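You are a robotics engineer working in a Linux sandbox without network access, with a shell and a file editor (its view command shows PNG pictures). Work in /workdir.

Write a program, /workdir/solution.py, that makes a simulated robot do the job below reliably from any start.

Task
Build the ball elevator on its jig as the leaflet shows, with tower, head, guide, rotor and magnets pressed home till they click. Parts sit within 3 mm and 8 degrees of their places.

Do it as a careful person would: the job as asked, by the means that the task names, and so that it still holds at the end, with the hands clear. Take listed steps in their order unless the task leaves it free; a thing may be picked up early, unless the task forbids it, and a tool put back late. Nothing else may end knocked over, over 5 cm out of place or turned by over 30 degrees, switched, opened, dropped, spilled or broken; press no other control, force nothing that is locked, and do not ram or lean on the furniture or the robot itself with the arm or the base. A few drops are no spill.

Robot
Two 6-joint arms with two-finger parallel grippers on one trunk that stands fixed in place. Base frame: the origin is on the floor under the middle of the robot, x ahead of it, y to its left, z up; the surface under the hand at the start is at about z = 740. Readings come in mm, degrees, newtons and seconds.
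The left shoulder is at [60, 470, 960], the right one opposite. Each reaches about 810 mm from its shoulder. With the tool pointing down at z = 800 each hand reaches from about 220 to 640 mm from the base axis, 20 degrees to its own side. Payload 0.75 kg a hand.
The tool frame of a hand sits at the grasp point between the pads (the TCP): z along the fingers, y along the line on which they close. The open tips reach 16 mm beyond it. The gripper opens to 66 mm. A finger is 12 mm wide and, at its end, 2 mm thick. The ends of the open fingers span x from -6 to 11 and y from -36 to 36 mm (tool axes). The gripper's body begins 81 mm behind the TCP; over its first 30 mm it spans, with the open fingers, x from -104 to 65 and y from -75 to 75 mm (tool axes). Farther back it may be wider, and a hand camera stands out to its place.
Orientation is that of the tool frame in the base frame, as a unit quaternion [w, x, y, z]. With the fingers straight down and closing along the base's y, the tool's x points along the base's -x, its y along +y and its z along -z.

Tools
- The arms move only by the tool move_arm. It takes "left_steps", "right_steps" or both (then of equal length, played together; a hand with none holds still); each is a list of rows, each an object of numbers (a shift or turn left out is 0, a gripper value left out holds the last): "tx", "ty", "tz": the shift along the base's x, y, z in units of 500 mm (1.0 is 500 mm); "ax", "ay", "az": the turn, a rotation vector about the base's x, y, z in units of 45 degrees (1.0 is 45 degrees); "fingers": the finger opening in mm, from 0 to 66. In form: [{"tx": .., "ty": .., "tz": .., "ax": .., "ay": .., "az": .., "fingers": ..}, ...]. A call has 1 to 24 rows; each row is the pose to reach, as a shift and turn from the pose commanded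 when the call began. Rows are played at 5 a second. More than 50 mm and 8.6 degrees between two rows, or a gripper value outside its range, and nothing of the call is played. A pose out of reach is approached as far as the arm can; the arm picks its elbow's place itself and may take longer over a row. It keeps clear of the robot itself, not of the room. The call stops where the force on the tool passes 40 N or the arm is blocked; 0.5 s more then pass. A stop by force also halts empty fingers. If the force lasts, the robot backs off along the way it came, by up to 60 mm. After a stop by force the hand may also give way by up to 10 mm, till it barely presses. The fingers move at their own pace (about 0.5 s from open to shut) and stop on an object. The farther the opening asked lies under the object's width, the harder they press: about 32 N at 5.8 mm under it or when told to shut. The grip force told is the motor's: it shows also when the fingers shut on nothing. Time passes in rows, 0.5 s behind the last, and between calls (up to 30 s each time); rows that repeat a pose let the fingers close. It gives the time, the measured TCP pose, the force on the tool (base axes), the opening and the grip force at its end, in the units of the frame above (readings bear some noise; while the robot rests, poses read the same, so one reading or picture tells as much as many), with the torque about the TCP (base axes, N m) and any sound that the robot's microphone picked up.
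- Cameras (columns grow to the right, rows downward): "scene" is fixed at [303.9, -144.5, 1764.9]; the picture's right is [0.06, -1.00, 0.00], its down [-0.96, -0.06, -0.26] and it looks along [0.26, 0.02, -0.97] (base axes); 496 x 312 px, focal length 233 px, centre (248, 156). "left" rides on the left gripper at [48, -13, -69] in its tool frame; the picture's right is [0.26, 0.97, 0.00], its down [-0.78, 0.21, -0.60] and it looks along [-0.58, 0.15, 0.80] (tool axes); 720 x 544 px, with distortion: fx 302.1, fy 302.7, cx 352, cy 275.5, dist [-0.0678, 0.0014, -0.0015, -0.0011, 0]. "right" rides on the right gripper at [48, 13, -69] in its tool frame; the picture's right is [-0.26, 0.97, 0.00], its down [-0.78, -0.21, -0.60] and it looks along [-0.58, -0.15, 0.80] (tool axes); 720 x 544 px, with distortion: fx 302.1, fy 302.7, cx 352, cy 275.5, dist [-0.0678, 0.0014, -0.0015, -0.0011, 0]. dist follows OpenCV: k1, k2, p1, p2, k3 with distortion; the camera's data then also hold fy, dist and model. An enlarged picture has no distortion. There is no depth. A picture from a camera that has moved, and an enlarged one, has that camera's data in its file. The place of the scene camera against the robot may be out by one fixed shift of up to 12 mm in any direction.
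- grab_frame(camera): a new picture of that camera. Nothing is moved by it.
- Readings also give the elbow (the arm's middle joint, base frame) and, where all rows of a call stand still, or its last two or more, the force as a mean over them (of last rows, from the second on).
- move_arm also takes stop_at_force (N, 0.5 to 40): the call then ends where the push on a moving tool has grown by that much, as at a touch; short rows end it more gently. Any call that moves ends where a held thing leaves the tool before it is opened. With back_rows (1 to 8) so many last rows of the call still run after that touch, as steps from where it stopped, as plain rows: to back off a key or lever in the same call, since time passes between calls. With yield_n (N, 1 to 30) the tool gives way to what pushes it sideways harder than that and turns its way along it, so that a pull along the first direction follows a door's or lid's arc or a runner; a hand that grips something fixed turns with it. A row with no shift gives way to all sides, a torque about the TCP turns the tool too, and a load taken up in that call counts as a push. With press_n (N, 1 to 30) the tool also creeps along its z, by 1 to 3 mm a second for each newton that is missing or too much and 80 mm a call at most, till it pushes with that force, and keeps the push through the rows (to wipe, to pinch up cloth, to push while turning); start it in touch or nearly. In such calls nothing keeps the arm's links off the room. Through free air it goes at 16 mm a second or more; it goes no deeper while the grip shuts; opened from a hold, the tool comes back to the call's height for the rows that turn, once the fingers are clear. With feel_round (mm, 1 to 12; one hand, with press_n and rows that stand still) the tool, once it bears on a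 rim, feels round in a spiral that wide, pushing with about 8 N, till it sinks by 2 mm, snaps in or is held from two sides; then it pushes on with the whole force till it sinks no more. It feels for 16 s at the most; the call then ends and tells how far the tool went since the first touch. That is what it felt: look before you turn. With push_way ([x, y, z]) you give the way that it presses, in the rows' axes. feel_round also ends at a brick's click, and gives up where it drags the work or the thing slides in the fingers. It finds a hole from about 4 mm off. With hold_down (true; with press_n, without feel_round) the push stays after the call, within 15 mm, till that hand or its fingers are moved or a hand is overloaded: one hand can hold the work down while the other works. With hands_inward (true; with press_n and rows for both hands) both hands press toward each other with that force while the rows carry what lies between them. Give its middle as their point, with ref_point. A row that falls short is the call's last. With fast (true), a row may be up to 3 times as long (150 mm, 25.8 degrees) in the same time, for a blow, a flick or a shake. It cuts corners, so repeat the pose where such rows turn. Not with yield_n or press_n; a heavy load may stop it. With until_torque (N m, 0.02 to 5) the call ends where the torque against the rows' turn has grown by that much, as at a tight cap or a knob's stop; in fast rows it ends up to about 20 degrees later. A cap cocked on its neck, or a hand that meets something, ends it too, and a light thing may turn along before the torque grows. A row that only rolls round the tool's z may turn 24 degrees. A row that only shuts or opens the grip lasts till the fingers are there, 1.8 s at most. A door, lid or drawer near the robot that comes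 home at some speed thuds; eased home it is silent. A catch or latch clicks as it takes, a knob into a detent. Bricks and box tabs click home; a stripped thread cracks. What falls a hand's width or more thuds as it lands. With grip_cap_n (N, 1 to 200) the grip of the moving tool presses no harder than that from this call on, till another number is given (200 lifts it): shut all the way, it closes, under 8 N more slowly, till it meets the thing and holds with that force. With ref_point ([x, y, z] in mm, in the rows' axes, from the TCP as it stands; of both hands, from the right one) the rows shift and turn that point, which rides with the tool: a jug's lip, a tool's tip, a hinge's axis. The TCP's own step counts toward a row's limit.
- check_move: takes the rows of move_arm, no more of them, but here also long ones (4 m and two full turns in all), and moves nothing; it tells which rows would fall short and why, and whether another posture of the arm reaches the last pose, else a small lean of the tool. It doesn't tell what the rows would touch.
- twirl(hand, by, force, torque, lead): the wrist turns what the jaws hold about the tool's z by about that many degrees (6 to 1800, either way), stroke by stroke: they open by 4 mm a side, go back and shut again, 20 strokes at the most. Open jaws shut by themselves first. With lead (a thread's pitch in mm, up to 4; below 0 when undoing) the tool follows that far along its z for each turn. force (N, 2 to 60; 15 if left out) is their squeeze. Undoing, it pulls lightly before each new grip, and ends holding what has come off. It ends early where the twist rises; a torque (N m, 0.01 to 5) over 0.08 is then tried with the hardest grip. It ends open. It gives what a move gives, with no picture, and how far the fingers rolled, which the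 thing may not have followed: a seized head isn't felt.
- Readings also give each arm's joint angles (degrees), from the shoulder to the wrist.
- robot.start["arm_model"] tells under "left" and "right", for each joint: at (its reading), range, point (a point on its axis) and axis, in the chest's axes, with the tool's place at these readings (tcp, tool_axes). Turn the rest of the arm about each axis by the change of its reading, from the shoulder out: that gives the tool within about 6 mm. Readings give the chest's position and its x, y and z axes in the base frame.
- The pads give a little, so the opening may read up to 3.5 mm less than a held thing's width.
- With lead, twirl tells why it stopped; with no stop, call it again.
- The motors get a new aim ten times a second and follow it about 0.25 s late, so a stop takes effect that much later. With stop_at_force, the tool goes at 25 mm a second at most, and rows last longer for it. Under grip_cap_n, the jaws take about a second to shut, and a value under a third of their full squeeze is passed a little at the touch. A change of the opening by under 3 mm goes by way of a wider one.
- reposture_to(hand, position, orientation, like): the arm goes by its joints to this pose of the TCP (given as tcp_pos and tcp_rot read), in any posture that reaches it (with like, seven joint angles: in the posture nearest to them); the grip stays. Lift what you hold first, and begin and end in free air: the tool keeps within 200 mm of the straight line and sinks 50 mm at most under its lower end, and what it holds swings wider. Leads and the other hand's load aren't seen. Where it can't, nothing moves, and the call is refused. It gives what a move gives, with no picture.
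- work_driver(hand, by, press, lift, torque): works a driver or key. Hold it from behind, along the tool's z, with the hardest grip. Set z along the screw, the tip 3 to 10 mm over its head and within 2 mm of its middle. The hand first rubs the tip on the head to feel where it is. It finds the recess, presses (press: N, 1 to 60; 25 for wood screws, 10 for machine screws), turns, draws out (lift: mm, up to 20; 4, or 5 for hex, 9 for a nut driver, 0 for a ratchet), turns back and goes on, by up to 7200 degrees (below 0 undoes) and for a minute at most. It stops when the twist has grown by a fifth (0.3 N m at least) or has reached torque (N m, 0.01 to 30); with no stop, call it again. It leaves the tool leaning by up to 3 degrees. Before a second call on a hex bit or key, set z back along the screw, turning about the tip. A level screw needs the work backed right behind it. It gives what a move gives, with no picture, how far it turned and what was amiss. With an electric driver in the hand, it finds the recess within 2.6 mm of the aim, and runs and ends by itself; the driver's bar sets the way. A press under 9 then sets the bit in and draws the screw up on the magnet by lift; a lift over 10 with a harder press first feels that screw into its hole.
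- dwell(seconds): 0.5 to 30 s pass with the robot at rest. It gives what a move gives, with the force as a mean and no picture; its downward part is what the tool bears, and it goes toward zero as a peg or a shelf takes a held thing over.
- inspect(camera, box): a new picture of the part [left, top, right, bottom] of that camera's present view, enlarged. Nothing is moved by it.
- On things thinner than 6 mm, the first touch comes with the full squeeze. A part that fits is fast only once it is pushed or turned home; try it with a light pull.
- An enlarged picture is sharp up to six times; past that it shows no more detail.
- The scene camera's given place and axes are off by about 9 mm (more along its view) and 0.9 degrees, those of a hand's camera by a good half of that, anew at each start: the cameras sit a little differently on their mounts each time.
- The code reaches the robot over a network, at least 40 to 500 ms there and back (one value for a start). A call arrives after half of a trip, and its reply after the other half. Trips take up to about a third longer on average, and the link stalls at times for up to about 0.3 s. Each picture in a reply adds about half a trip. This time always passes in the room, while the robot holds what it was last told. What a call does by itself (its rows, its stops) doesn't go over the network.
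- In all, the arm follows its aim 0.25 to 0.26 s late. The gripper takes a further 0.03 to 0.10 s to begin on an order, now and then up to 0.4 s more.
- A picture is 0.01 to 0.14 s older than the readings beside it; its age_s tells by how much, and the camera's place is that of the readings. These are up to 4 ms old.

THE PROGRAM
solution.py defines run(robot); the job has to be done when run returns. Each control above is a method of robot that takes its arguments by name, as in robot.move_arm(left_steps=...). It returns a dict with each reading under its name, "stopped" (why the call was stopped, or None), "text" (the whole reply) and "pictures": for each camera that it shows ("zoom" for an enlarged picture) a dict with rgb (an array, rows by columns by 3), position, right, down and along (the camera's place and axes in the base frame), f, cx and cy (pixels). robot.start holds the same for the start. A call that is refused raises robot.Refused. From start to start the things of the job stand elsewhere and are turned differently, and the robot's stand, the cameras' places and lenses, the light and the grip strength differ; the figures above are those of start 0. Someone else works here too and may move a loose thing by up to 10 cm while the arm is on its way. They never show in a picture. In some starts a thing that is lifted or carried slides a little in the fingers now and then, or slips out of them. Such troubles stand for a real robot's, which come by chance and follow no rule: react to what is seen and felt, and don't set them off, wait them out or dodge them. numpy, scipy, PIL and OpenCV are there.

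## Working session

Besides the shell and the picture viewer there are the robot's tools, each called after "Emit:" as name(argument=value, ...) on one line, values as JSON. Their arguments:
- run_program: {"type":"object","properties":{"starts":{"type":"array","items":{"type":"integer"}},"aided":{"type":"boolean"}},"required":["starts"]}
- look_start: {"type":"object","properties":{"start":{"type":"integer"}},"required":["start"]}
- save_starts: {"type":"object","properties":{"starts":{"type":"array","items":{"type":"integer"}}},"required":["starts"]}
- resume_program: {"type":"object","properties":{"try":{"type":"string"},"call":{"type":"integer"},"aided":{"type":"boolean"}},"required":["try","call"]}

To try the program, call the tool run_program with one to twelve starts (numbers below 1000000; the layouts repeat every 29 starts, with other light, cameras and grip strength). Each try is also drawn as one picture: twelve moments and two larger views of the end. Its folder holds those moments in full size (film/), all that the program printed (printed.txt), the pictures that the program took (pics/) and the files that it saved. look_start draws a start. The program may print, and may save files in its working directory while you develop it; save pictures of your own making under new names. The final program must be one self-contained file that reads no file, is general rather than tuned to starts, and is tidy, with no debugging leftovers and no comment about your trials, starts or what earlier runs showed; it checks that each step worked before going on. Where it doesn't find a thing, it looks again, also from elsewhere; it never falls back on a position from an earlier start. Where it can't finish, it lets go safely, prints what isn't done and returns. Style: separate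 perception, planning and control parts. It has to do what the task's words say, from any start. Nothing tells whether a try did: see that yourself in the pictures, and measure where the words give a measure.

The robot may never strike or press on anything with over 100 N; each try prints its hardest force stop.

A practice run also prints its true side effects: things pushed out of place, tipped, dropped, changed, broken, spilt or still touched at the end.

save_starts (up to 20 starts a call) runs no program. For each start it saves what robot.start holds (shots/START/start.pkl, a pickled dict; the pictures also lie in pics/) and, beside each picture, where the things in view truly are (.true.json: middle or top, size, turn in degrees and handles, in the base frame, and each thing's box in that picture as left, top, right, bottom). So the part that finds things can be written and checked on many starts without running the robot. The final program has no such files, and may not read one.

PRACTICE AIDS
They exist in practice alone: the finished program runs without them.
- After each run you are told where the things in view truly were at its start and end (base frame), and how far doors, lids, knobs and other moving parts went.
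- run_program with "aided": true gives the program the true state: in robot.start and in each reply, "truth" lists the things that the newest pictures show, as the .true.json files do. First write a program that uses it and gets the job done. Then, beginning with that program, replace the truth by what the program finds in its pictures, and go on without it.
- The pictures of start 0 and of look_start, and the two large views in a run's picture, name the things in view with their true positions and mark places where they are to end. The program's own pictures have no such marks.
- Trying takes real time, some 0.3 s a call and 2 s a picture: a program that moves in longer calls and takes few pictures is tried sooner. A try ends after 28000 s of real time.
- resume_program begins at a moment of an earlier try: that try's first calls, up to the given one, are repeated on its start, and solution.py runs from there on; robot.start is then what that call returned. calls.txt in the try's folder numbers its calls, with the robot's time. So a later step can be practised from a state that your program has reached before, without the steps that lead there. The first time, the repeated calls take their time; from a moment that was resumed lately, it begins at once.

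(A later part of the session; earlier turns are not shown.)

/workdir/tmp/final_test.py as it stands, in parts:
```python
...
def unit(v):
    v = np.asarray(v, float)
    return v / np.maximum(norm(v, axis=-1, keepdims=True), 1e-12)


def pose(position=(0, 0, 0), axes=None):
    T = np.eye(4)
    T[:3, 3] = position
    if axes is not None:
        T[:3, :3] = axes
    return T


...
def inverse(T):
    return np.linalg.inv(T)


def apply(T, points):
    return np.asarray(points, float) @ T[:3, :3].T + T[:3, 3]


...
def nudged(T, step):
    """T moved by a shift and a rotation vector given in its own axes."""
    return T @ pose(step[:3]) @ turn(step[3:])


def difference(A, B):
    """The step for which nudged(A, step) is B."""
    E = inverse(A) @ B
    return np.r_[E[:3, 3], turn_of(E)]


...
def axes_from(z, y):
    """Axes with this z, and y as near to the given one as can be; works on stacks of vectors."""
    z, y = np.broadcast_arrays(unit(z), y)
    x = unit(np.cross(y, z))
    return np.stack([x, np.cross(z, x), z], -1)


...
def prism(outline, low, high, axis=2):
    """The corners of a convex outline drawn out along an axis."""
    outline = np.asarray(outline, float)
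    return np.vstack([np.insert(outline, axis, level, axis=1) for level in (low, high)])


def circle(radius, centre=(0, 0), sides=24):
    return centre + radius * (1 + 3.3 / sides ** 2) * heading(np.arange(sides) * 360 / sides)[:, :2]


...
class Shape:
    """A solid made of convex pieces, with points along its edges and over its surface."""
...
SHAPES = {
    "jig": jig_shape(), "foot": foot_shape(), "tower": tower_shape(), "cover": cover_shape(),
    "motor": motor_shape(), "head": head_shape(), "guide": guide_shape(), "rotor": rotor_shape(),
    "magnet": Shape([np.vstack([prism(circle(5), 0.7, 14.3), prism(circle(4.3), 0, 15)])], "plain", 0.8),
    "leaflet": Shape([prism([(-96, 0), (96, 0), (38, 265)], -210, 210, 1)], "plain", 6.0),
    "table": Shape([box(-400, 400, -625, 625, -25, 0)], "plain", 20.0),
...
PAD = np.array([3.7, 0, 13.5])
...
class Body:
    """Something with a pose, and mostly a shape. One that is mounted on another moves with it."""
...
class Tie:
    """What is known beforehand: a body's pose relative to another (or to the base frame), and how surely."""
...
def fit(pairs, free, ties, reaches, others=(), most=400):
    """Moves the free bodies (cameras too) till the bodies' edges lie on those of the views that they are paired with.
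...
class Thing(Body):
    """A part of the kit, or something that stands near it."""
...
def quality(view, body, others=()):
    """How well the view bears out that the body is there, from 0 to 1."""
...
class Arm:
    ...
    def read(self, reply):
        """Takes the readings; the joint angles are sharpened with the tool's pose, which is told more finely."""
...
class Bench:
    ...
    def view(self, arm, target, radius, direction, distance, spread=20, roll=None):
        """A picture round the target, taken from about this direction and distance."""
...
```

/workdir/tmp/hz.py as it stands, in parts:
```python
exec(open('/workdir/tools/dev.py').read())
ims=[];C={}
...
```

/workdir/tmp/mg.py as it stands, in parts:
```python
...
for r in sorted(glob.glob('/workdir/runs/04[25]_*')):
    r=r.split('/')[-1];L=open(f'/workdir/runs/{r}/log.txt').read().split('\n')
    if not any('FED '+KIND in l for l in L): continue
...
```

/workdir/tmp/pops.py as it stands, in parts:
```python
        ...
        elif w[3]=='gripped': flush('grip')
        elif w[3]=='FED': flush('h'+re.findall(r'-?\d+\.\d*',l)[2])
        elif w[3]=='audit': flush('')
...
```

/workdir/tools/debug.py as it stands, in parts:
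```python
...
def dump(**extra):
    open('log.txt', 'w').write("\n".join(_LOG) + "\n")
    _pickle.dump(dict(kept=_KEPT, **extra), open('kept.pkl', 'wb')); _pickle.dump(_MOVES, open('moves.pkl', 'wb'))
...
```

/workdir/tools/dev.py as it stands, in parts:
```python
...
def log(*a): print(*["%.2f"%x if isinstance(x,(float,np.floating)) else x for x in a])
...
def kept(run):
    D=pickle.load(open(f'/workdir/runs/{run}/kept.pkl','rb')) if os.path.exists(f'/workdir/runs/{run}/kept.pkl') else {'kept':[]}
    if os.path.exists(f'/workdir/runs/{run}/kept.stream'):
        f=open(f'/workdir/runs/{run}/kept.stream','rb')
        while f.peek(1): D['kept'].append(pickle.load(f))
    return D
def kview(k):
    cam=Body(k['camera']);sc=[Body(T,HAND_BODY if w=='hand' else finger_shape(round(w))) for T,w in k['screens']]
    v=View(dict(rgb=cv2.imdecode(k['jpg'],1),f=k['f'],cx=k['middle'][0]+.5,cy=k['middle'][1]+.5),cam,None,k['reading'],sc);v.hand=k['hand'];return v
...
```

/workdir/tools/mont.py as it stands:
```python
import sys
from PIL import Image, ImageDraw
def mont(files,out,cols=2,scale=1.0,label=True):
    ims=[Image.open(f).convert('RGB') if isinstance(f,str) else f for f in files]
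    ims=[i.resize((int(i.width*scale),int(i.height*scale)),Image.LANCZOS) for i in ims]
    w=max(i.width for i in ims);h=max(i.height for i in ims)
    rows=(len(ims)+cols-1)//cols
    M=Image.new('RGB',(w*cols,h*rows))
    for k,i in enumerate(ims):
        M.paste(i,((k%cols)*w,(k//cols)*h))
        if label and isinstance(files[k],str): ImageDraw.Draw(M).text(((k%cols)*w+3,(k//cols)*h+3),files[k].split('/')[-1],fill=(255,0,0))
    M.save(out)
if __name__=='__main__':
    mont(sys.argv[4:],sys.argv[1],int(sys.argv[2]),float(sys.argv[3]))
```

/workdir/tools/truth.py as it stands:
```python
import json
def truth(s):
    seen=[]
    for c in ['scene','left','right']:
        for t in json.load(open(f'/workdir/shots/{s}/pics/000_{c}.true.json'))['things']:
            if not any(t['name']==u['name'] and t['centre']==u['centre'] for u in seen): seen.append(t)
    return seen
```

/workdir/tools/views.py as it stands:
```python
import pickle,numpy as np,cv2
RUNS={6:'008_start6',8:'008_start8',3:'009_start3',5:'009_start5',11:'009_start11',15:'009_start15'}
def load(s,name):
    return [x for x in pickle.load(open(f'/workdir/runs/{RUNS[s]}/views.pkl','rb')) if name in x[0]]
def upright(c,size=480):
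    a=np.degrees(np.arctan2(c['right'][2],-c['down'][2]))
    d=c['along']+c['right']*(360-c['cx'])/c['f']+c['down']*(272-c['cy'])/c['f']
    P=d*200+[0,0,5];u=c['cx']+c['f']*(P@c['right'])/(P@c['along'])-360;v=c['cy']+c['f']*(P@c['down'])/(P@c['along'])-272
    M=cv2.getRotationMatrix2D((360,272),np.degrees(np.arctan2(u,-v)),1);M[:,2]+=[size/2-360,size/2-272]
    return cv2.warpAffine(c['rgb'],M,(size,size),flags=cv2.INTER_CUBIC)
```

View /workdir/tmp/a.png

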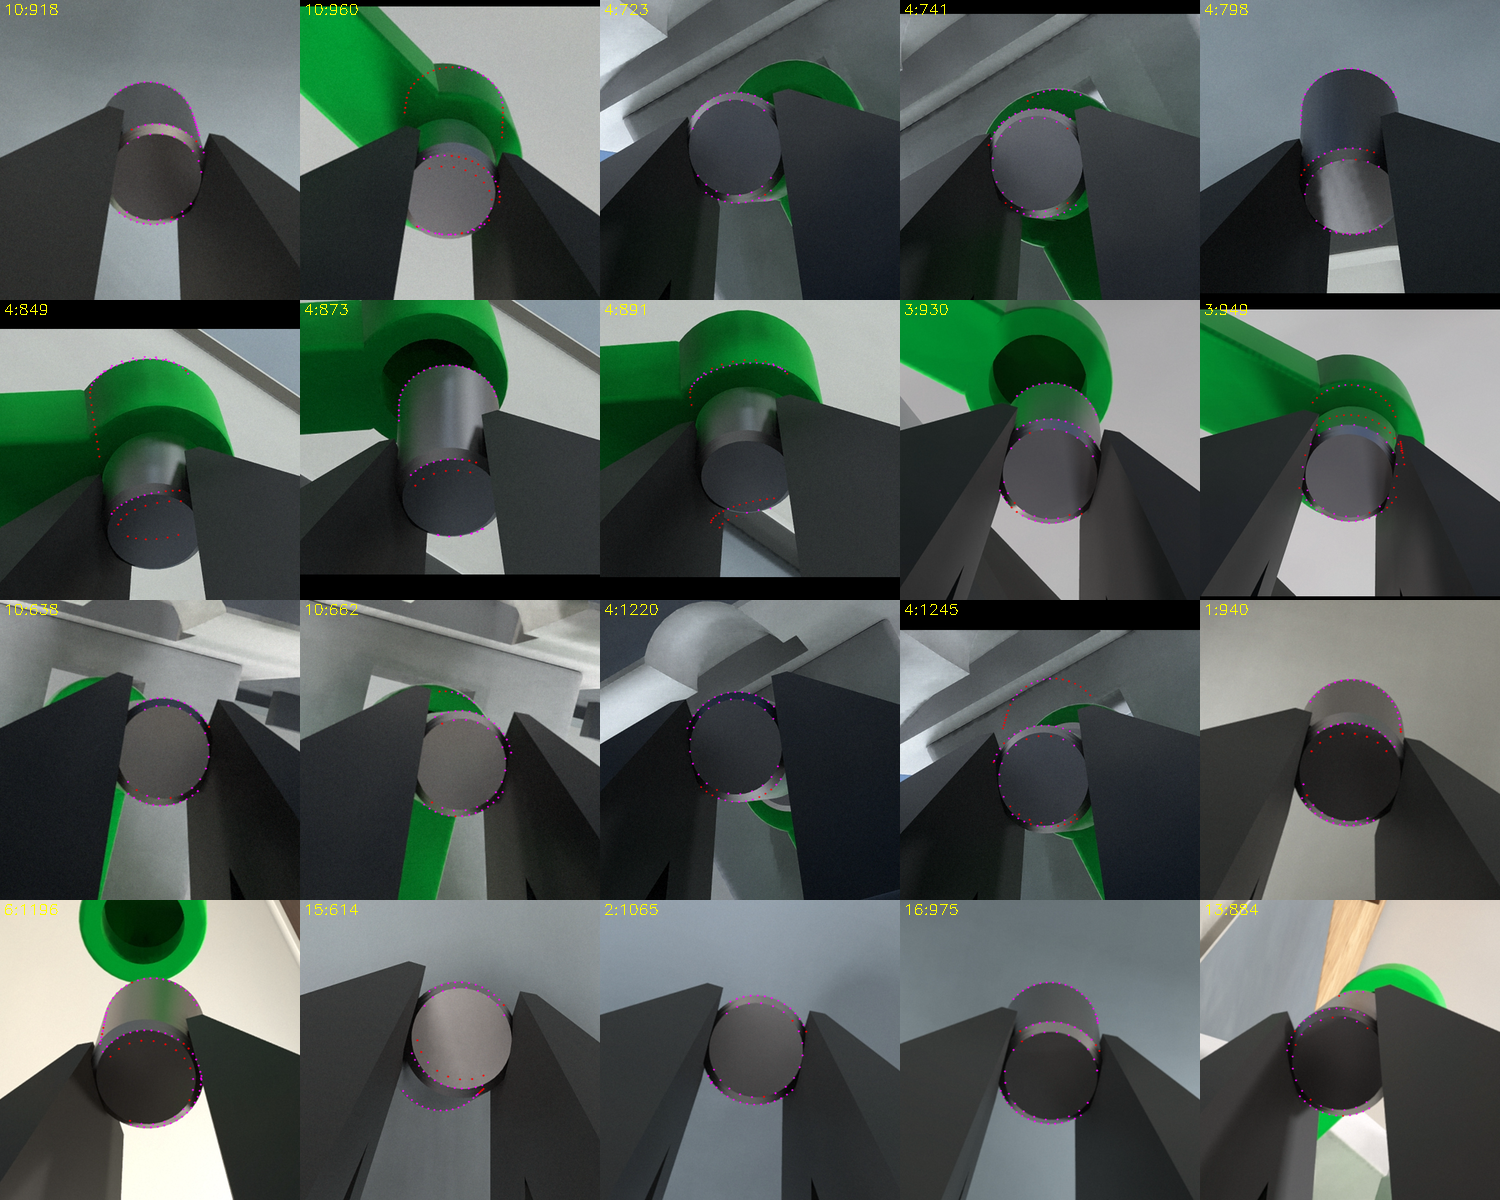

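```bash
cd /workdir; export OMP_NUM_THREADS=1; cat > tmp/ih.py <<'EOF'
exec(open('/workdir/tools/dev.py').read())
import re
out=[]
for r in sorted(glob.glob('/workdir/runs/04[56]_*')):
    r=r.split('/')[-1];L=open(f'/workdir/runs/{r}/log.txt').read().split('\n')
    if not any('FED magnet' in l for l in L): continue
    K=[k for k in kept(r)['kept'] if k['tag'] in('line','hold')]
    picks=[int(l.split()[0]) for l in L if 'gripped magnet' in l and l.split()[6]=='10']+[9999]
    for a,b in zip(picks,picks[1:]):
        hs=[k for k in K if k['tag']=='hold' and a<k['call']<b and k['bodies'][0][0]=='magnet']
        if not hs: continue
        ih=lambda k:inverse(k['screens'][0][0])@k['bodies'][-1][1]
        prior=ih(hs[0]);lg=[l for l in L if l.split()[:1]==[str(hs[0]['call'])] and 'hold magnet' in l]
        if lg:
            d=np.array([float(x) for x in re.findall(r'-?\d+\.\d*',lg[0])[1:7]]);prior=inverse(nudged(pose(PAD),d)@pose(-PAD))@prior
        ob=[l for l in L if 'line up' in l and 'ma2=' in l and l.count('[')==2 and a<int(l.split()[0])<b]
        item=dict(run=r,prior=prior,holds=hs,obs=None)
        if ob:
            c=int(ob[0].split()[0]);ks=[k for k in K if k['tag']=='line' and k['call']==c];item['obs']=ih(ks[0]);item['lines']=ks
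            bef=ih([h for h in hs if h['call']<=c][-1]);s=int(re.findall(r'ma2=(\d+)',ob[0])[-1]);item['sup']=s
            f=lambda T:'%5.1f%5.1f%5.1f'%tuple(difference(prior,T)[[0,2,4]])
            print('%-6s%5d app%5.2f'%(r[2:].replace('_start',':'),a,inverse(prior)[0,2]),'|',f(bef),'|',f(item['obs']),s)
        out.append(item)
pickle.dump(out,open('tmp/ih.pkl','wb'))
EOF
python3 tmp/ih.py | paste - -
```

```text
5:10    854 app-0.50 |  -0.8  0.7  5.1 |   0.5  0.6 -0.4 59	5:10    921 app 0.34 |  -0.6  0.5 -0.2 |  -0.3  0.1  0.1 83
5:10   1169 app-0.50 |  -1.0  0.6  6.2 |   0.3 -0.4  0.4 91	5:10   1432 app 0.64 |  -0.2  0.1 -0.4 |   0.4 -0.2 -0.0 82
5:11   1104 app-0.50 |   0.2  1.0  0.1 |   0.1  0.2  0.3 79	5:13    875 app-0.50 |  -1.0  1.1  0.2 |  -0.9  0.6 -0.2 78
5:13   1052 app-0.18 |   0.1  0.9 -0.0 |   0.2 -0.1 -0.1 77	5:13   1182 app 0.64 |  -1.1  0.3 -0.9 |   0.1 -0.3 -0.1 78
5:14    956 app-0.50 |   0.6  1.1  0.3 |   0.6  0.5  0.7 70	5:14   1028 app-0.34 |   0.8  1.4  0.1 |   0.9  1.0  0.1 89
5:14   1133 app 0.00 |  -1.1  0.6  0.3 |  -0.7 -0.0  0.3 76	5:15    580 app-0.50 |   0.3  0.7  0.0 |   0.3  0.4 -0.2 70
5:15    665 app-0.17 |   0.3  0.9 -0.3 |   0.3  0.4 -0.1 84	5:15   1120 app-0.17 |   0.1  0.8 -0.2 |   0.1  0.4 -0.0 87
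5:15   1247 app 0.98 |  -0.8  0.3 -0.0 |  -0.5  0.4 -0.2 78	5:15   1370 app 0.98 |  -0.3  0.8  0.2 |   0.2  0.9 -0.1 80
5:15   1606 app-0.77 |  -0.1 -1.0 -0.0 |  -0.4 -1.4  0.2 74	5:17    651 app-0.50 |   0.5  0.1 -0.1 |   0.2 -1.3  1.2 61
5:17    761 app-0.17 |   0.6  0.6 -0.2 |   0.8 -0.0 -0.2 78	5:17    874 app-0.50 |   0.4  0.1 -0.1 |   0.2 -0.8  0.7 75
5:3     739 app-0.50 |   0.2  0.6  1.1 |  -0.2 -0.4  2.1 75	5:3     816 app-0.17 |  -0.3  0.6 -0.2 |  -0.1  0.2 -0.1 83
5:3    1218 app-0.17 |  -0.0  0.1  0.0 |   0.2 -0.6 -0.0 82	5:6    1289 app-0.50 |  -0.5  1.1  0.1 |  -1.1  0.5  1.8 86
5:8     719 app-0.64 |   0.0  0.0  0.0 |   0.0 -0.5  0.0 69	5:8     781 app 0.50 |   0.1 -0.1 -0.7 |   1.1 -0.7 -0.7 81
5:8     880 app-0.00 |   0.7 -0.5 -0.7 |   1.2 -1.6 -0.2 70	5:9     815 app-0.50 |   0.9  1.4  0.0 |   0.8  0.8  0.3 83
5:9     882 app-0.87 |   1.5  1.2 -0.9 |   0.9  0.9  0.5 89	6:1     873 app-0.50 |  -0.7  1.4  0.1 |  -0.6  0.7  0.1 81
6:1     938 app-0.17 |   0.6 -7.0  4.8 |   0.5 -8.9  6.6 18	6:10    633 app-0.50 |   1.5  1.0 -1.0 |   1.4  0.4 -0.5 74
6:10    785 app 0.64 |  -0.0  0.0  0.0 |   0.9 -0.5  0.6 76	6:10    847 app 0.34 |  -0.2  1.4 -0.3 |   0.1  1.2 -0.1 86
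6:10    916 app-0.17 |  -0.3  0.4 -0.1 |  -0.1 -1.2  0.4 65	6:11    706 app-0.49 |   0.5  1.3  1.0 |   0.8  0.9 -0.3 71
6:11    771 app-0.18 |   0.2 -0.2 -0.1 |   0.4 -1.1  0.1 77	6:11    841 app 0.86 |  -0.7  0.0  0.7 |  -0.5  0.2 -1.6 86
6:11   1120 app-0.17 |   0.7  0.9  0.1 |  -0.5  1.5  4.3 51	6:11   1243 app 0.17 |  -0.1  0.4  0.4 |   0.5 -0.1  0.2 76
6:13    811 app-0.50 |  -1.0  1.2  0.5 |  -0.8  0.8 -0.1 87	6:13    879 app-0.34 |   0.0  0.0  0.0 |  -0.2  0.6  0.2 84
6:13    946 app 0.64 |   0.0 -0.0 -0.0 |  -0.2 -0.1  0.1 83	6:15    612 app-0.64 |   0.3 -5.7 -4.1 |   0.9 -1.1 -3.1 49
6:15    681 app-0.18 |  -0.1  1.2 -0.4 |  -0.1  0.5 -0.3 88	6:15    747 app-0.17 |   1.5  1.1 -0.4 |   1.7  0.5 -0.4 84
6:16    649 app-0.50 |  -0.0 -0.0 -0.0 |   0.2 -0.5 -0.0 59	6:16    973 app-0.17 |  -0.2  0.3  0.2 |  -0.3 -0.1  0.5 84
6:16   1036 app-0.50 |  -0.0  0.0  0.0 |   0.0  0.1 -0.3 74	6:18    555 app-0.64 |  -0.2  0.2  1.3 |  -0.4 -0.3  1.4 76
6:18    618 app-0.34 |   0.0  0.0 -0.0 |  -0.2  0.1  0.1 78	6:18    682 app-0.49 |   1.0  1.7  0.6 |   1.3  0.9 -0.6 85
6:18    773 app-0.34 |   0.7  0.9 -0.2 |   0.8  0.1  0.0 77	6:18    870 app-0.50 |   0.9  0.7 -0.2 |   0.8  0.3  0.0 78
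6:2     762 app-0.64 |  -0.0  1.1  0.0 |  -0.1  0.8 -0.0 83	6:2    1063 app-0.50 |  -0.2  1.2  0.5 |  -0.1  0.3  0.1 71
6:2    1130 app 0.34 |  -2.4  1.4 -0.1 |  -1.8  0.6  0.2 73	6:3     660 app-0.50 |   0.2  0.7  0.1 |   0.1  0.1 -0.1 65
6:3     828 app-0.17 |  -0.2  0.3 -0.1 |  -0.0 -0.1 -0.0 74	6:3     900 app-0.17 |  -0.0  0.0 -0.0 |   0.2 -0.3 -0.2 87
6:4     694 app-0.50 |   0.3  1.5 -2.9 |  -0.7  0.6  0.5 85	6:4     796 app 0.18 |   0.0  1.6 -0.1 |   0.7  0.5  0.2 68
6:4    1025 app 0.34 |   0.1  1.2 -0.2 |   0.9  0.3  0.0 81	6:4    1216 app-0.50 |  -0.0  1.0 -0.5 |  -0.7  0.6  2.4 60
6:4    1298 app-0.50 |  -0.3  1.1  0.0 |  -0.4  0.6 -0.0 62	6:4    1380 app 0.64 |  -0.2  0.5 -0.6 |   0.7 -0.2  0.3 63
6:6     835 app-0.50 |  -0.6  1.7 -0.5 |  -0.8  1.1 -0.3 82	6:6    1093 app-0.17 |  -0.8  1.2 -0.3 |  -0.8  0.3  0.0 78
6:6    1191 app-0.17 |   0.1 -5.4  5.2 |  -0.7 -3.2  5.2 16	6:9     806 app-0.50 |  -0.8  1.3 -0.1 |  -0.9  0.7  0.3 88
6:9    1049 app 0.99 |  -1.3 -0.1  0.2 |  -1.6 -0.2  0.3 77	6:9    1458 app 0.77 |  -1.4  0.1  0.2 |  -0.9 -0.1  0.4 66
6:9    1564 app-0.64 |   0.5 -0.5  0.2 |   0.4 -0.8  0.2 75	
```

```bash
cd /workdir; export OMP_NUM_THREADS=1; cat > tmp/t.py <<'EOF'
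exec(open('/workdir/tools/dev.py').read())
I=[i for i in pickle.load(open('tmp/ih.pkl','rb')) if i['obs'] is not None]
V=[kview(i['holds'][0]) for i in I]
def trial(view,ih,spreads,reaches):
    tool=Body(view.screens[0].T);part=Thing('magnet',ih,tool)
    frame = inverse(part.T) @ pose(apply(part.T,13*Z), axes_from(unit(part.centre - view.eye), tool.T[:3, 1]))
    fit([(view,part)],[part],[Tie(part,spreads,to=tool,axes=frame)],reaches,[],150)
    return quality(view,part,[]),part.local
def test(name,spreads):
    E=[];Q=[]
    for i,v in zip(I,V):
        q,T=max((trial(v,i['prior'],spreads,r) for r in ((1,.6),(2.5,1.6,1,.6))),key=first);Q.append(q)
        E.append(np.r_[difference(i['obs'],T)[[0,1,2,4]]*(i['sup']>65),difference(i['prior'],T)[[2,4]]])
    E=np.array(E);print(name,'q %.3f min %.2f'%(np.mean(Q),np.min(Q)),'mean',E.mean(0),'sd',E.std(0),'max',np.abs(E).max(0),flush=True)
for ro,rf,c in eval(sys.argv[1]):
    SHAPES['magnet']=Shape([np.vstack([prism(circle(ro), c, 15-c), prism(circle(rf), 0, 15)])], "plain", 0.8)
    test((ro,rf,c),(1,.3,.2,.3,.3,.3))
EOF
(timeout 250 python3 tmp/t.py "[(5,4.3,.7),(5.05,4.3,.7),(5.05,4.2,.8),(5.05,4.1,.9)]" > tmp/o1.txt &); timeout 250 python3 tmp/t.py "[(5.05,4.2,1.1),(5.05,4.3,1),(5.05,4.4,1),(5.1,4.3,.9)]"; sleep 3; cat tmp/o1.txt
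```

```text
(5.05, 4.2, 1.1) q 0.898 min 0.57 mean [-0.07 -0.01  0.2   0.02  0.39  0.14] sd [0.47 0.19 0.49 0.56 0.28 0.32] max [1.62 0.84 1.84 2.15 0.87 1.23]
(5.05, 4.3, 1) q 0.923 min 0.75 mean [-0.07 -0.01  0.06  0.05  0.21  0.16] sd [0.43 0.18 0.44 0.54 0.24 0.3 ] max [1.46 0.85 1.58 2.07 0.94 1.24]
(5.05, 4.4, 1) q 0.924 min 0.73 mean [-0.06 -0.   -0.17  0.12 -0.08  0.23] sd [0.44 0.19 0.53 0.61 0.28 0.41] max [1.45 0.84 1.44 1.88 0.94 1.37]
(5.1, 4.3, 0.9) q 0.932 min 0.80 mean [-0.07 -0.01 -0.    0.02  0.13  0.13] sd [0.39 0.18 0.45 0.55 0.24 0.26] max [1.35 0.86 1.54 2.14 0.87 0.92]
(5, 4.3, 0.7) q 0.931 min 0.82 mean [-0.02 -0.01  0.12 -0.08  0.28  0.01] sd [0.36 0.18 0.43 0.47 0.25 0.2 ] max [1.39 0.8  1.61 1.95 0.78 0.72]
(5.05, 4.3, 0.7) q 0.931 min 0.80 mean [-0.02 -0.    0.06 -0.07  0.21  0.02] sd [0.36 0.18 0.42 0.48 0.25 0.17] max [1.37 0.87 1.56 2.14 0.77 0.45]
(5.05, 4.2, 0.8) q 0.926 min 0.79 mean [-0.07 -0.01  0.22 -0.05  0.41  0.05] sd [0.39 0.18 0.48 0.5  0.27 0.19] max [1.49 0.85 1.8  2.18 0.92 0.6 ]
(5.05, 4.1, 0.9) q 0.864 min 0.56 mean [-0.09 -0.01  0.15  0.02  0.33  0.12] sd [0.44 0.18 0.5  0.58 0.24 0.27] max [1.52 0.85 1.77 2.23 0.9  0.8 ]
```

```bash
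cd /workdir && wc -l src/*.py && cat src/80_handling.py
```

```text
    23 src/00_head.py
   276 src/10_geometry.py
    77 src/15_kinematics.py
   146 src/20_shapes.py
   320 src/30_vision.py
   140 src/35_map.py
   456 src/40_finding.py
   217 src/50_space.py
   249 src/55_grasps.py
   100 src/57_site.py
   243 src/60_control.py
   281 src/70_bench.py
   386 src/80_handling.py
   248 src/90_job.py
  3162 total


# ======================================================================================================
# Control: taking parts, setting them down and putting them in
# ======================================================================================================

class Fitter(Bench):
    """The bench with the skills of handling parts."""

    HOLD_DOWN = 9 * -Z   # the push (N) of a hand that steadies the elevator

    def glance(self, arm, part, T):
        """The pose of a part as this hand's camera sees it from close by; it is expected near pose T."""
        if part in self.built:
            twist = inverse(part.T) @ arm.bias @ T
            self.line_up(arm, apply(arm.tool, PAD), 45)
            return inverse(arm.bias) @ part.T @ twist
        view = self.rig.look(arm, apply(T, part.shape.centre), part.shape.radius + 12)
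        score, seen = find_near(view, part.kind, T, self.near(part))
        log("   glance", part.kind, score, apply(seen - T, part.shape.centre), gap(T, seen)[1])
        keep("glance", view, Thing(part.kind, seen))
        if score < SURE[part.kind] - 0.1:
            self.withdraw(arm)
            raise Missed("the %s isn't where it was" % part.kind)
        return seen

    def seize(self, arm, part, twist, grasp, width):
        """Shuts the fingers on a part, turned by the twist, with the tool at the grasp in its frame.

        Gives the part's pose in the tool frame just before they shut.
        """
        rig, T, arm.bias = self.rig, part.T @ twist, np.eye(4)
        opening = widest_opening(arm.limb, T @ grasp, width, self.space(arm, [part], other=False))
        rig.grip(arm, opening)
        self.go(arm, arm.limb.posture(T @ grasp @ shift(z=-STAND_OFF)))
        for back in (14, 0):
            T = self.glance(arm, part, T)
            tool = T @ grasp @ shift(z=-back)
            rig.slide(arm, tool @ shift(z=-3), free=back > 0)
            rig.settle(arm, tool, unit(tool[:3, 2] - Z), np.array([1.2, 1, 1.3, 1.5, 1.5, 1.5]) + back / 20, pose(PAD), 3)
        if part is self.jig:
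            self.feed(arm, shift(z=-2) @ T @ grasp, -Z, PAD, 2)
        rig.relax(arm)
        in_hand, arm.clasped = inverse(arm.tool) @ T, part
        rig.grip(arm, 0)
        log("   gripped", part.kind, arm.opening, width, difference(inverse(in_hand), grasp))
        if not -4 < arm.opening - width < 2:
            self.let_go(arm, width)
            raise Missed("the fingers missed the %s" % part.kind)
        return in_hand

    def pick(self, arm, part, twist, grasp, width):
        """Takes a loose part and lifts it, and tells whether it did. A part that has been moved is found anew instead."""
        try:
            in_hand = self.seize(arm, part, twist, grasp, width)
        except Missed:
            log("MISSED", part.kind)
            self.find_again(part)
            return False
        self.map.drop(part)
        x, _, z, _, angle, _ = difference(pose(PAD), in_hand @ grasp @ pose(PAD))
        arm.held, arm.clasped = part, None
        arm.in_hand = shift(x, 0, z) @ turn_about(PAD, Y * angle) @ inverse(grasp)
        self.rig.slide(arm, shift(z=35) @ arm.tool, 40)
        self.check_hold(arm)
        return True

    def check_hold(self, arm):
        """Looks how the part lies in the fingers."""
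        part = arm.held
        view = self.rig.look(arm, apply(arm.tool @ arm.in_hand, part.shape.centre), part.shape.radius + 6)
        in_hand = find_in_hand(view, part.kind, arm.in_hand, [Thing(each.kind, inverse(arm.bias) @ each.T) for each in self.built])
        if in_hand is not arm.in_hand: log("   hold", part.kind, arm.opening, difference(pose(PAD), in_hand @ inverse(arm.in_hand) @ pose(PAD)).round(1))
        keep("hold", view, Thing(part.kind, arm.tool @ in_hand))
        if arm.opening < 2:
            raise Setback("the %s has left the fingers" % part.kind)
        arm.in_hand = in_hand

    def withdraw(self, arm, by=STAND_OFF):
        self.rig.slide(arm, arm.tool @ shift(z=-by))

    def let_go(self, arm, width=0):
        part, arm.held, arm.clasped = arm.held or arm.clasped, None, None
        self.rig.relax(arm)
        if arm.opening > 1:
            space = self.space(arm, [part], other=False)
            self.rig.grip(arm, widest_opening(arm.limb, arm.bias @ arm.tool, max(width, arm.opening), space))
        self.withdraw(arm)

    def set_down(self, arm, goal):
        """Lays the held part down at this pose, and looks how it has come to lie."""
        part, tool, arm.bias = arm.held, goal @ inverse(arm.in_hand), np.eye(4)
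        self.go(arm, arm.limb.posture(shift(z=35) @ tool))
        self.check_hold(arm)
        tool = goal @ inverse(arm.in_hand)
        self.rig.slide(arm, shift(z=5) @ tool)
        self.feed(arm, shift(z=-5) @ tool, -Z, apply(arm.in_hand, part.shape.centre), 2)
        part.local = arm.tool @ arm.in_hand
        self.let_go(arm)
        self.find_again(part)

    def rake(self, part, side, opening, tools):
        """Draws a part to a handier place by a stroke of the fingertips through these tool poses."""
        arm = self.arms[side]
        log("RAKE", part.kind, tools[1][:3, 3], tools[3][:3, 3])
        self.go(arm, arm.limb.posture(tools[0]), opening)
        self.rig.slide(arm, shift(z=6) @ tools[1])
        self.rig.settle(arm, tools[1], -Z, 3, pose(PAD), 3)
        for tool in tools[2:]:
            self.rig.slide(arm, tool, 35)
        part.local = pose(0.8 * (tools[3] - tools[1])[:3, 3]) @ part.T
        self.lose(part)

    def slide_jig(self, path):
        """Takes the jig by its wall and slides it along these poses, as far as one hold allows."""
        side, index, count = jig_hold(self.limbs, path, Space(self.lying[1:]))
        arm, holds = self.arms[side], grasps("jig")
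        log("SLIDE JIG", arm.hand, path[count - 1][:2, 3], turn_of(path[count - 1])[2], count)
        in_hand = self.seize(arm, self.jig, np.eye(4), holds.tools[index], holds.widths[index])
        with suppress(Setback):
            self.rig.haul(arm, path[2:count:2] @ inverse(path[0]) @ arm.tool)
        self.jig.local = arm.tool @ in_hand
        self.let_go(arm)
        self.locate_jig()

    def post_observer(self, arm, point):
        """Brings the other hand's camera to where it sees this point from the side; tells whether it could."""
        observer = self.rig.other(arm)
        directions = heading(np.arange(0, 360, 15), np.array([[12], [25], [40], [55]])).reshape(-1, 3)
        postures, directions = lookouts(observer.limb, point, directions, (150, 200, 260, 330))
        eyes = apply_each(observer.limb.tool(postures), observer.limb.mount[:3, 3])
        own = unit(arm.limb.camera(arm.reading)[:3, 3] - point)
        costs = 3 * (directions @ own) ** 2 + norm(eyes - point, axis=1) / 150 + 0.3 * effort(postures, observer.q)
        screens = [Body(arm.tool, finger_shape(round(arm.opening))), Body(arm.tool, HAND_BODY)] + self.built
        spots = apply(arm.tool @ arm.in_hand, arm.held.shape.skin)
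        costs += 4 * hidden_shares(spots[np.argsort(norm(spots - point, axis=1))[:24]], directions, screens)
        index = first_clear(observer.limb, postures, costs, observer.balls(), self.space(observer), 38)
        if index is not None:
            stations = find_path(observer.limb, observer.q, postures[index], observer.balls(), self.space(observer), self.margin)
            if stations is not None:
                self.rig.follow(observer, joined(stations, 10))
                return True
        return False

    def best_hold(self, arm, part, other):
        """The cost, twist, grasp and width of this arm's best hold on a part of the elevator; a small one is only poked."""
        holds = grasps(part.kind, part.kind in POKES)
        costs, twists = hold_costs(arm.limb, part.kind, holds, part.T, part.T[:3, 2] * (part.kind in POKES), self.space(arm, [part], other))
        costs += np.where(holds.costs < ONLY_TO_CARRY, holds.costs / 2, np.inf)
        best = costs.argmin()
        return costs[best], twists[best], holds.tools[best], holds.widths[best]

    def steadying_hold(self, arm, other):
        """The cost, part, twist, grasp and width with which this arm best steadies the elevator.

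        The head is to be preferred, since a push on the rotor's arms levers it up.
        """
        options = []
        for part in self.built:
            if part.kind in ("tower", "head"):
                cost, *hold = self.best_hold(arm, part, other)
                options.append((cost + 5 * (part.kind == "tower"), part, *hold))
        return min(options, key=first)

    def fees(self, kind):
        """What it costs the other hand when each arm presses in a part of this kind."""
        return [self.steadying_hold(self.rig.other(arm), False)[0] if kind in LEVEL else 0 for arm in self.arms]

    def steady(self, holder):
        cost, *hold = self.steadying_hold(holder, True)
        log("STEADY", hold[0].kind, cost, hold[2][:3, 2], apply(hold[2], PAD))
        if np.isinf(cost):
            raise Setback("the elevator can't be held")
        self.seize(holder, *hold)
        self.rig.ease({holder: holder.bearing_aim(holder.tool, 0 * Z, self.HOLD_DOWN, apply(holder.tool, PAD))})

    def line_up(self, arm, point, radius, observed=False):
        """Measures the elevator round this point, and how far this arm's reckoning is off the map.

        If the other hand's camera observes, the held part is measured with it.
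        """
        built, tool = self.built, Body(arm.bias @ arm.tool)
        views = [self.rig.look(arm, point, each) for each in (90, radius)]
        for view in views:
            view.camera.local, view.camera.on = arm.limb.mount, tool
        held = [Thing(arm.held.kind, arm.in_hand, tool)] if arm.held else []
        bodies, before = built + held, [part.local for part in built]
        free, pairs = [tool] + built[1:], list(itertools.product(views, in_sight(built)))
        ties = [Tie(tool, (1.5, 0.4), axes=pose(PAD))] + seat_ties(built[1:]) + [Tie(part, (1.5, 1.2), part.on) for part in built[1:]]
        if observed:
            view = self.rig.look(self.rig.other(arm), point, max(45, 1.5 * radius))
            view.screens[1:] = [Body(np.eye(4), screen.shape, tool) for screen in view.screens[1:]]
            free += [view.camera] + held
            ties.append(camera_tie(view, point))
            pairs += [(view, body) for body in in_sight(built) + held if len(trace := Trace(view, body, bodies)) > 0.15 * trace.whole]
        measured = held * observed
        fit(pairs, free, ties + [sight_tie(part, tool, views[0].eye) for part in measured], (4, 3, 2), bodies, 120)
        pairs += itertools.product(views, measured)
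        traces, _ = fit(pairs, free, ties + [hold_tie(part, tool, 0.5) for part in measured], (1.2, 0.7, 0.5), bodies, 120)
        support = mean_support(trace for trace in traces if trace.body in built and trace.view.limb is arm.limb)
        views += [view] * observed  # debug
        log("   line up", support, (apply(tool.T, PAD) - apply(arm.tool, PAD)).round(1), *[difference(arm.in_hand, part.local).round(1) for part in measured],
            " ".join("%s%d=%d" % (t.body.kind[:2], views.index(t.view), 100 * t.support()) for t in traces if len(t) > 20 and (t.body not in built or t.support() < .4)))
        for view in views: keep("line", view, *bodies)
        if support < 0.45:
            for part, T in zip(built, before):
                part.local = T
            raise Setback("the elevator isn't where it was")
        arm.bias = tool.T @ inverse(arm.tool)
        for part in measured:
            arm.in_hand = part.local

    def enter(self, arm, mouth, nose, way, hole):
        """Takes the nose (a frame riding on the tool) into a hole whose mouth it should meet with the tool at this pose.

        Where it lands on the rim instead, it is lifted and tried where the hole is then likeliest to be.
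        """
        def landing():
            return difference(mouth @ nose, arm.tool @ nose)[:3]

        def over():
            log("   try e", str(landing().round(1).tolist()).replace(" ", "").replace("0.", ".")[1:-1])
            *hole.tried, height = landing()
            return height < -1.5 or rig.sounds > sounds

        rig, sounds = self.rig, self.rig.sounds
        for _ in range(3):
            target = mouth @ nose @ shift(*hole.likeliest()) @ inverse(nose)
            rig.settle(arm, pose(-2.5 * way) @ target, way, np.r_[0.6 * hole.leeway + 0.1, 2, 1.5, 1.5, 1.5], nose, 5)
            to_go = ((target - arm.tool) @ nose)[:3, 3]
            if norm(to_go - 2.5 * way) > 2.2:
                break
            rig.nudge(arm, to_go + way)
            if over():
                return
            rig.nudge(arm, 1.5 * way)
            before = np.inf
            for force in np.arange(2, hole.force + 1, 2.5):
                if over():
                    return
                if force > 0.6 * hole.force + 0.5 and landing()[2] > before - 0.2:
                    break
                before = landing()[2]
                rig.ease({arm: arm.bearing_aim(pose(2 * way) @ arm.tool, way, force * way, (arm.tool @ nose)[:3, 3])})
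            if over():
                return
            hole.missed()
        rig.relax(arm)

    def feed(self, arm, goal, way, nose, most, stir=0.0):
        """Pushes the nose (tool frame) this way till a catch is heard, or it passes the goal or withstands so many N.

        The tool isn't turned meanwhile, since a turn would carry it aside. A hand that steadies the elevator pushes back.
        If all stays silent, the tool is stirred so far (mm) to each side under that push.
        """
        rig, holder, sounds = self.rig, self.rig.other(arm), self.rig.sounds
        goal = pose(apply(goal, nose) - apply(arm.tool, nose)) @ arm.tool
        steadied = holder.clasped is not None
        stand, force, counter, trim = holder.tool, 0.0, 0.0, np.zeros(3)
        lever = steadied * (apply(goal, nose)[2] - TABLE - 9) / (apply(stand, PAD)[2] - TABLE - 9)
        short = (apply(goal, nose) - apply(arm.tool, nose)) @ way
        for _ in range(40):
            ahead = (apply(arm.tool, nose) - apply(goal, nose)) @ way + (1.5 if short < 9 else 3)
            aims = {arm: arm.bearing_aim(pose(way * ahead + trim) @ goal, way, force * way, apply(arm.tool, nose))}
            if steadied:
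                aims[holder] = holder.bearing_aim(stand, 0 * way, self.HOLD_DOWN - (lever * force + counter) * way, apply(stand, PAD))
            rig.ease(aims)
            given = (apply(holder.tool, PAD) - apply(stand, PAD)) @ way
            aside = np.cross(way, np.cross(apply(goal, nose) - apply(arm.tool, nose), way))
            trim = np.clip(trim + 0.6 * unit(aside) * max(norm(aside) - 0.6, 0), -2.5, 2.5)
            counter = np.clip(counter + 0.6 * given, -3, 5)
            before, short = short, (apply(goal, nose) - apply(arm.tool, nose)) @ way + lever * given
            log("   try", "%.0fN" % force, "%.1f/%.1f%s" % (short, norm(aside), "/%.1f" % given if steadied else ""))
            if rig.sounds > sounds or short < -4 or norm(aside) > 4 or force >= most and before - short < 0.3:
                break
            force = np.clip(force + (2 + force / 5 if before - short < 0.5 else -1.0 * (before - short > 2)), 0, most)
        middle = pose(0.5 * aside + way) @ arm.tool
        for side in heading((0, 180, 90, 270)) @ axes_from(way, arm.tool[:3, 1]).T:
            if stir and rig.sounds == sounds:
                rig.ease({arm: arm.bearing_aim(pose(stir * side) @ middle, unit(side + 0.5 * way), most * way, apply(arm.tool, nose))})
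                log("   try", "w", "%.1f/%.1f" % ((apply(goal, nose) - apply(arm.tool, nose)) @ way, (arm.tool - middle)[:3, 3] @ side))
        aims[arm] = arm.resting_aim(arm.q)
        if steadied:
            aims[holder] = holder.bearing_aim(holder.tool, 0 * way, self.HOLD_DOWN, apply(holder.tool, PAD))
        rig.ease(aims)

    def insert(self, arm, host, seat):
        """Puts the held part into its seat on the host and lets go of it. If it won't go in, it is drawn back."""
        rig, part, join = self.rig, arm.held, JOINS[arm.held.kind]
        hole, force, inside, catches, snaps = Hole(join), join.force, join.depth - 1.3, rig.catches, rig.snaps
        swivels = part.kind == "magnet"   # it is guided by its held end, and would drop out of its ring unless caught

        def tool_at(height):
            return inverse(arm.bias) @ host.T @ seat @ approach(part.kind, height) @ inverse(arm.in_hand)

        def height():
            return apply(inverse(host.T @ seat) @ arm.bias @ arm.tool @ arm.in_hand, join.nose)[2] - join.nose[2]

        def measure(observed):
            self.check_hold(arm)
            self.line_up(arm, apply(arm.tool @ arm.in_hand, join.nose), 0.6 * part.shape.radius + 16, observed)

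        def stays():
            near = height() < min(4, join.depth - 2) and gap(arm.tool @ arm.in_hand, tool_at(0) @ arm.in_hand)[0] < 6
            return near and (rig.snaps > snaps or not swivels)

        arm.bias = np.eye(4)
        self.go(arm, arm.limb.posture(tool_at(35)))
        try:
            measure(False)
            rig.slide(arm, tool_at(join.depth + 8))
            observed = self.post_observer(arm, apply(host.T @ seat @ shift(z=join.depth + 4), join.nose))
            measure(observed)
            if part.kind in LEVEL:
                self.steady(rig.other(arm))
                measure(observed := False)
            for _ in range(8):
                sounds = rig.sounds
                if height() > inside:
                    way = unit((tool_at(join.depth) - tool_at(join.depth + 2))[:3, 3])
                    self.enter(arm, tool_at(join.depth), arm.in_hand @ pose(join.nose), way, hole)
                if height() < inside and rig.sounds == sounds:
                    lead = apply(arm.in_hand, 13 * Z if swivels else join.nose)
                    self.feed(arm, tool_at(0), -(tool_at(0) @ arm.in_hand)[:3, 2], lead, force, 0.9 * swivels)
                    measure(observed)
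                log("FED", part.kind, difference(host.T @ seat @ pose(join.nose), arm.bias @ arm.tool @ arm.in_hand @ pose(join.nose)).round(1), rig.snaps, rig.pops)
                if stays() and (rig.catches > catches or height() < 1.5 and (not join.clicks or force > 1.5 * join.force)):
                    return
                if rig.catches < catches and part.kind in LEVEL:
                    raise Setback("a catch has let go")
                if -3 < height() < (2.5 if part.kind in LEVEL else inside) and force < 1.5 * join.force:
                    force *= 1.3
                    continue
                if height() > inside - 2:
                    hole.missed()
                rig.slide(arm, pose((tool_at(join.depth + 5) - tool_at(height()))[:3, 3]) @ arm.tool, free=False)
                measure(observed)
                if gap(arm.tool, tool_at(0))[1] > 15:
                    raise Setback("the %s has turned in the fingers" % part.kind)
                rig.slide(arm, tool_at(join.depth + 5))
                force, snaps = join.force, rig.snaps
            raise Setback("the %s didn't go in" % part.kind)
        finally:
            if stays():
                part.local, part.seat, part.on = inverse(host.T) @ arm.bias @ arm.tool @ arm.in_hand, seat, host
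                self.let_go(arm)
            else:
                for out in (join.depth + 2, 35):
                    if height() < out:
                        rig.slide(arm, pose((tool_at(out) - tool_at(height()))[:3, 3]) @ arm.tool, free=False)
            if rig.other(arm).clasped:
                self.let_go(rig.other(arm))

    def press(self, part):
        """Presses a part of the elevator home once more; tells whether it could be reached.

        The foot, which only lies in its pocket, is lifted and set in anew.
        """
        join = JOINS[part.kind]
        handle = next((thing for thing in self.built if part.kind == "foot" and thing.on is part), part)
        holds = [self.best_hold(arm, handle, False) for arm in self.arms]
        costs = np.add([hold[0] for hold in holds], self.fees(part.kind))
        arm = self.arms[costs.argmin()]
        log("PRESS", part.kind, costs)
        if np.isinf(costs.min()):
            return False
        if part.kind in LEVEL:
            self.steady(self.rig.other(arm))
        self.seize(arm, handle, *holds[costs.argmin()][1:])
        in_hand = inverse(arm.bias @ arm.tool) @ part.T
        goal = inverse(arm.bias) @ part.on.T @ part.seat @ inverse(in_hand)
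        way, to_go = -(goal @ in_hand)[:3, 2], apply(goal, PAD) - apply(arm.tool, PAD)
        if part.kind == "foot":
            for tool in (shift(z=7) @ arm.tool, shift(z=12) @ goal):
                self.rig.slide(arm, tool, 25, free=False)
            self.enter(arm, shift(z=join.depth) @ goal, in_hand, way, Hole(join))
        elif part.kind in POKES:
            goal = pose(way * (POKE_GAP + to_go @ way)) @ arm.tool
        elif norm(np.cross(way, to_go)) > 1.5:
            self.rig.slide(arm, pose(-way * max(0, to_go @ way)) @ goal, 15, free=False)
        self.feed(arm, goal, way, PAD, join.force + 1.5, 0.9 * (part.kind in LEVEL))
        part.local = part.seat if part.kind in POKES else inverse(part.on.T) @ arm.bias @ arm.tool @ in_hand
        for each in (arm, self.rig.other(arm)):
            if each.clasped:
                self.let_go(each)
        return True
```

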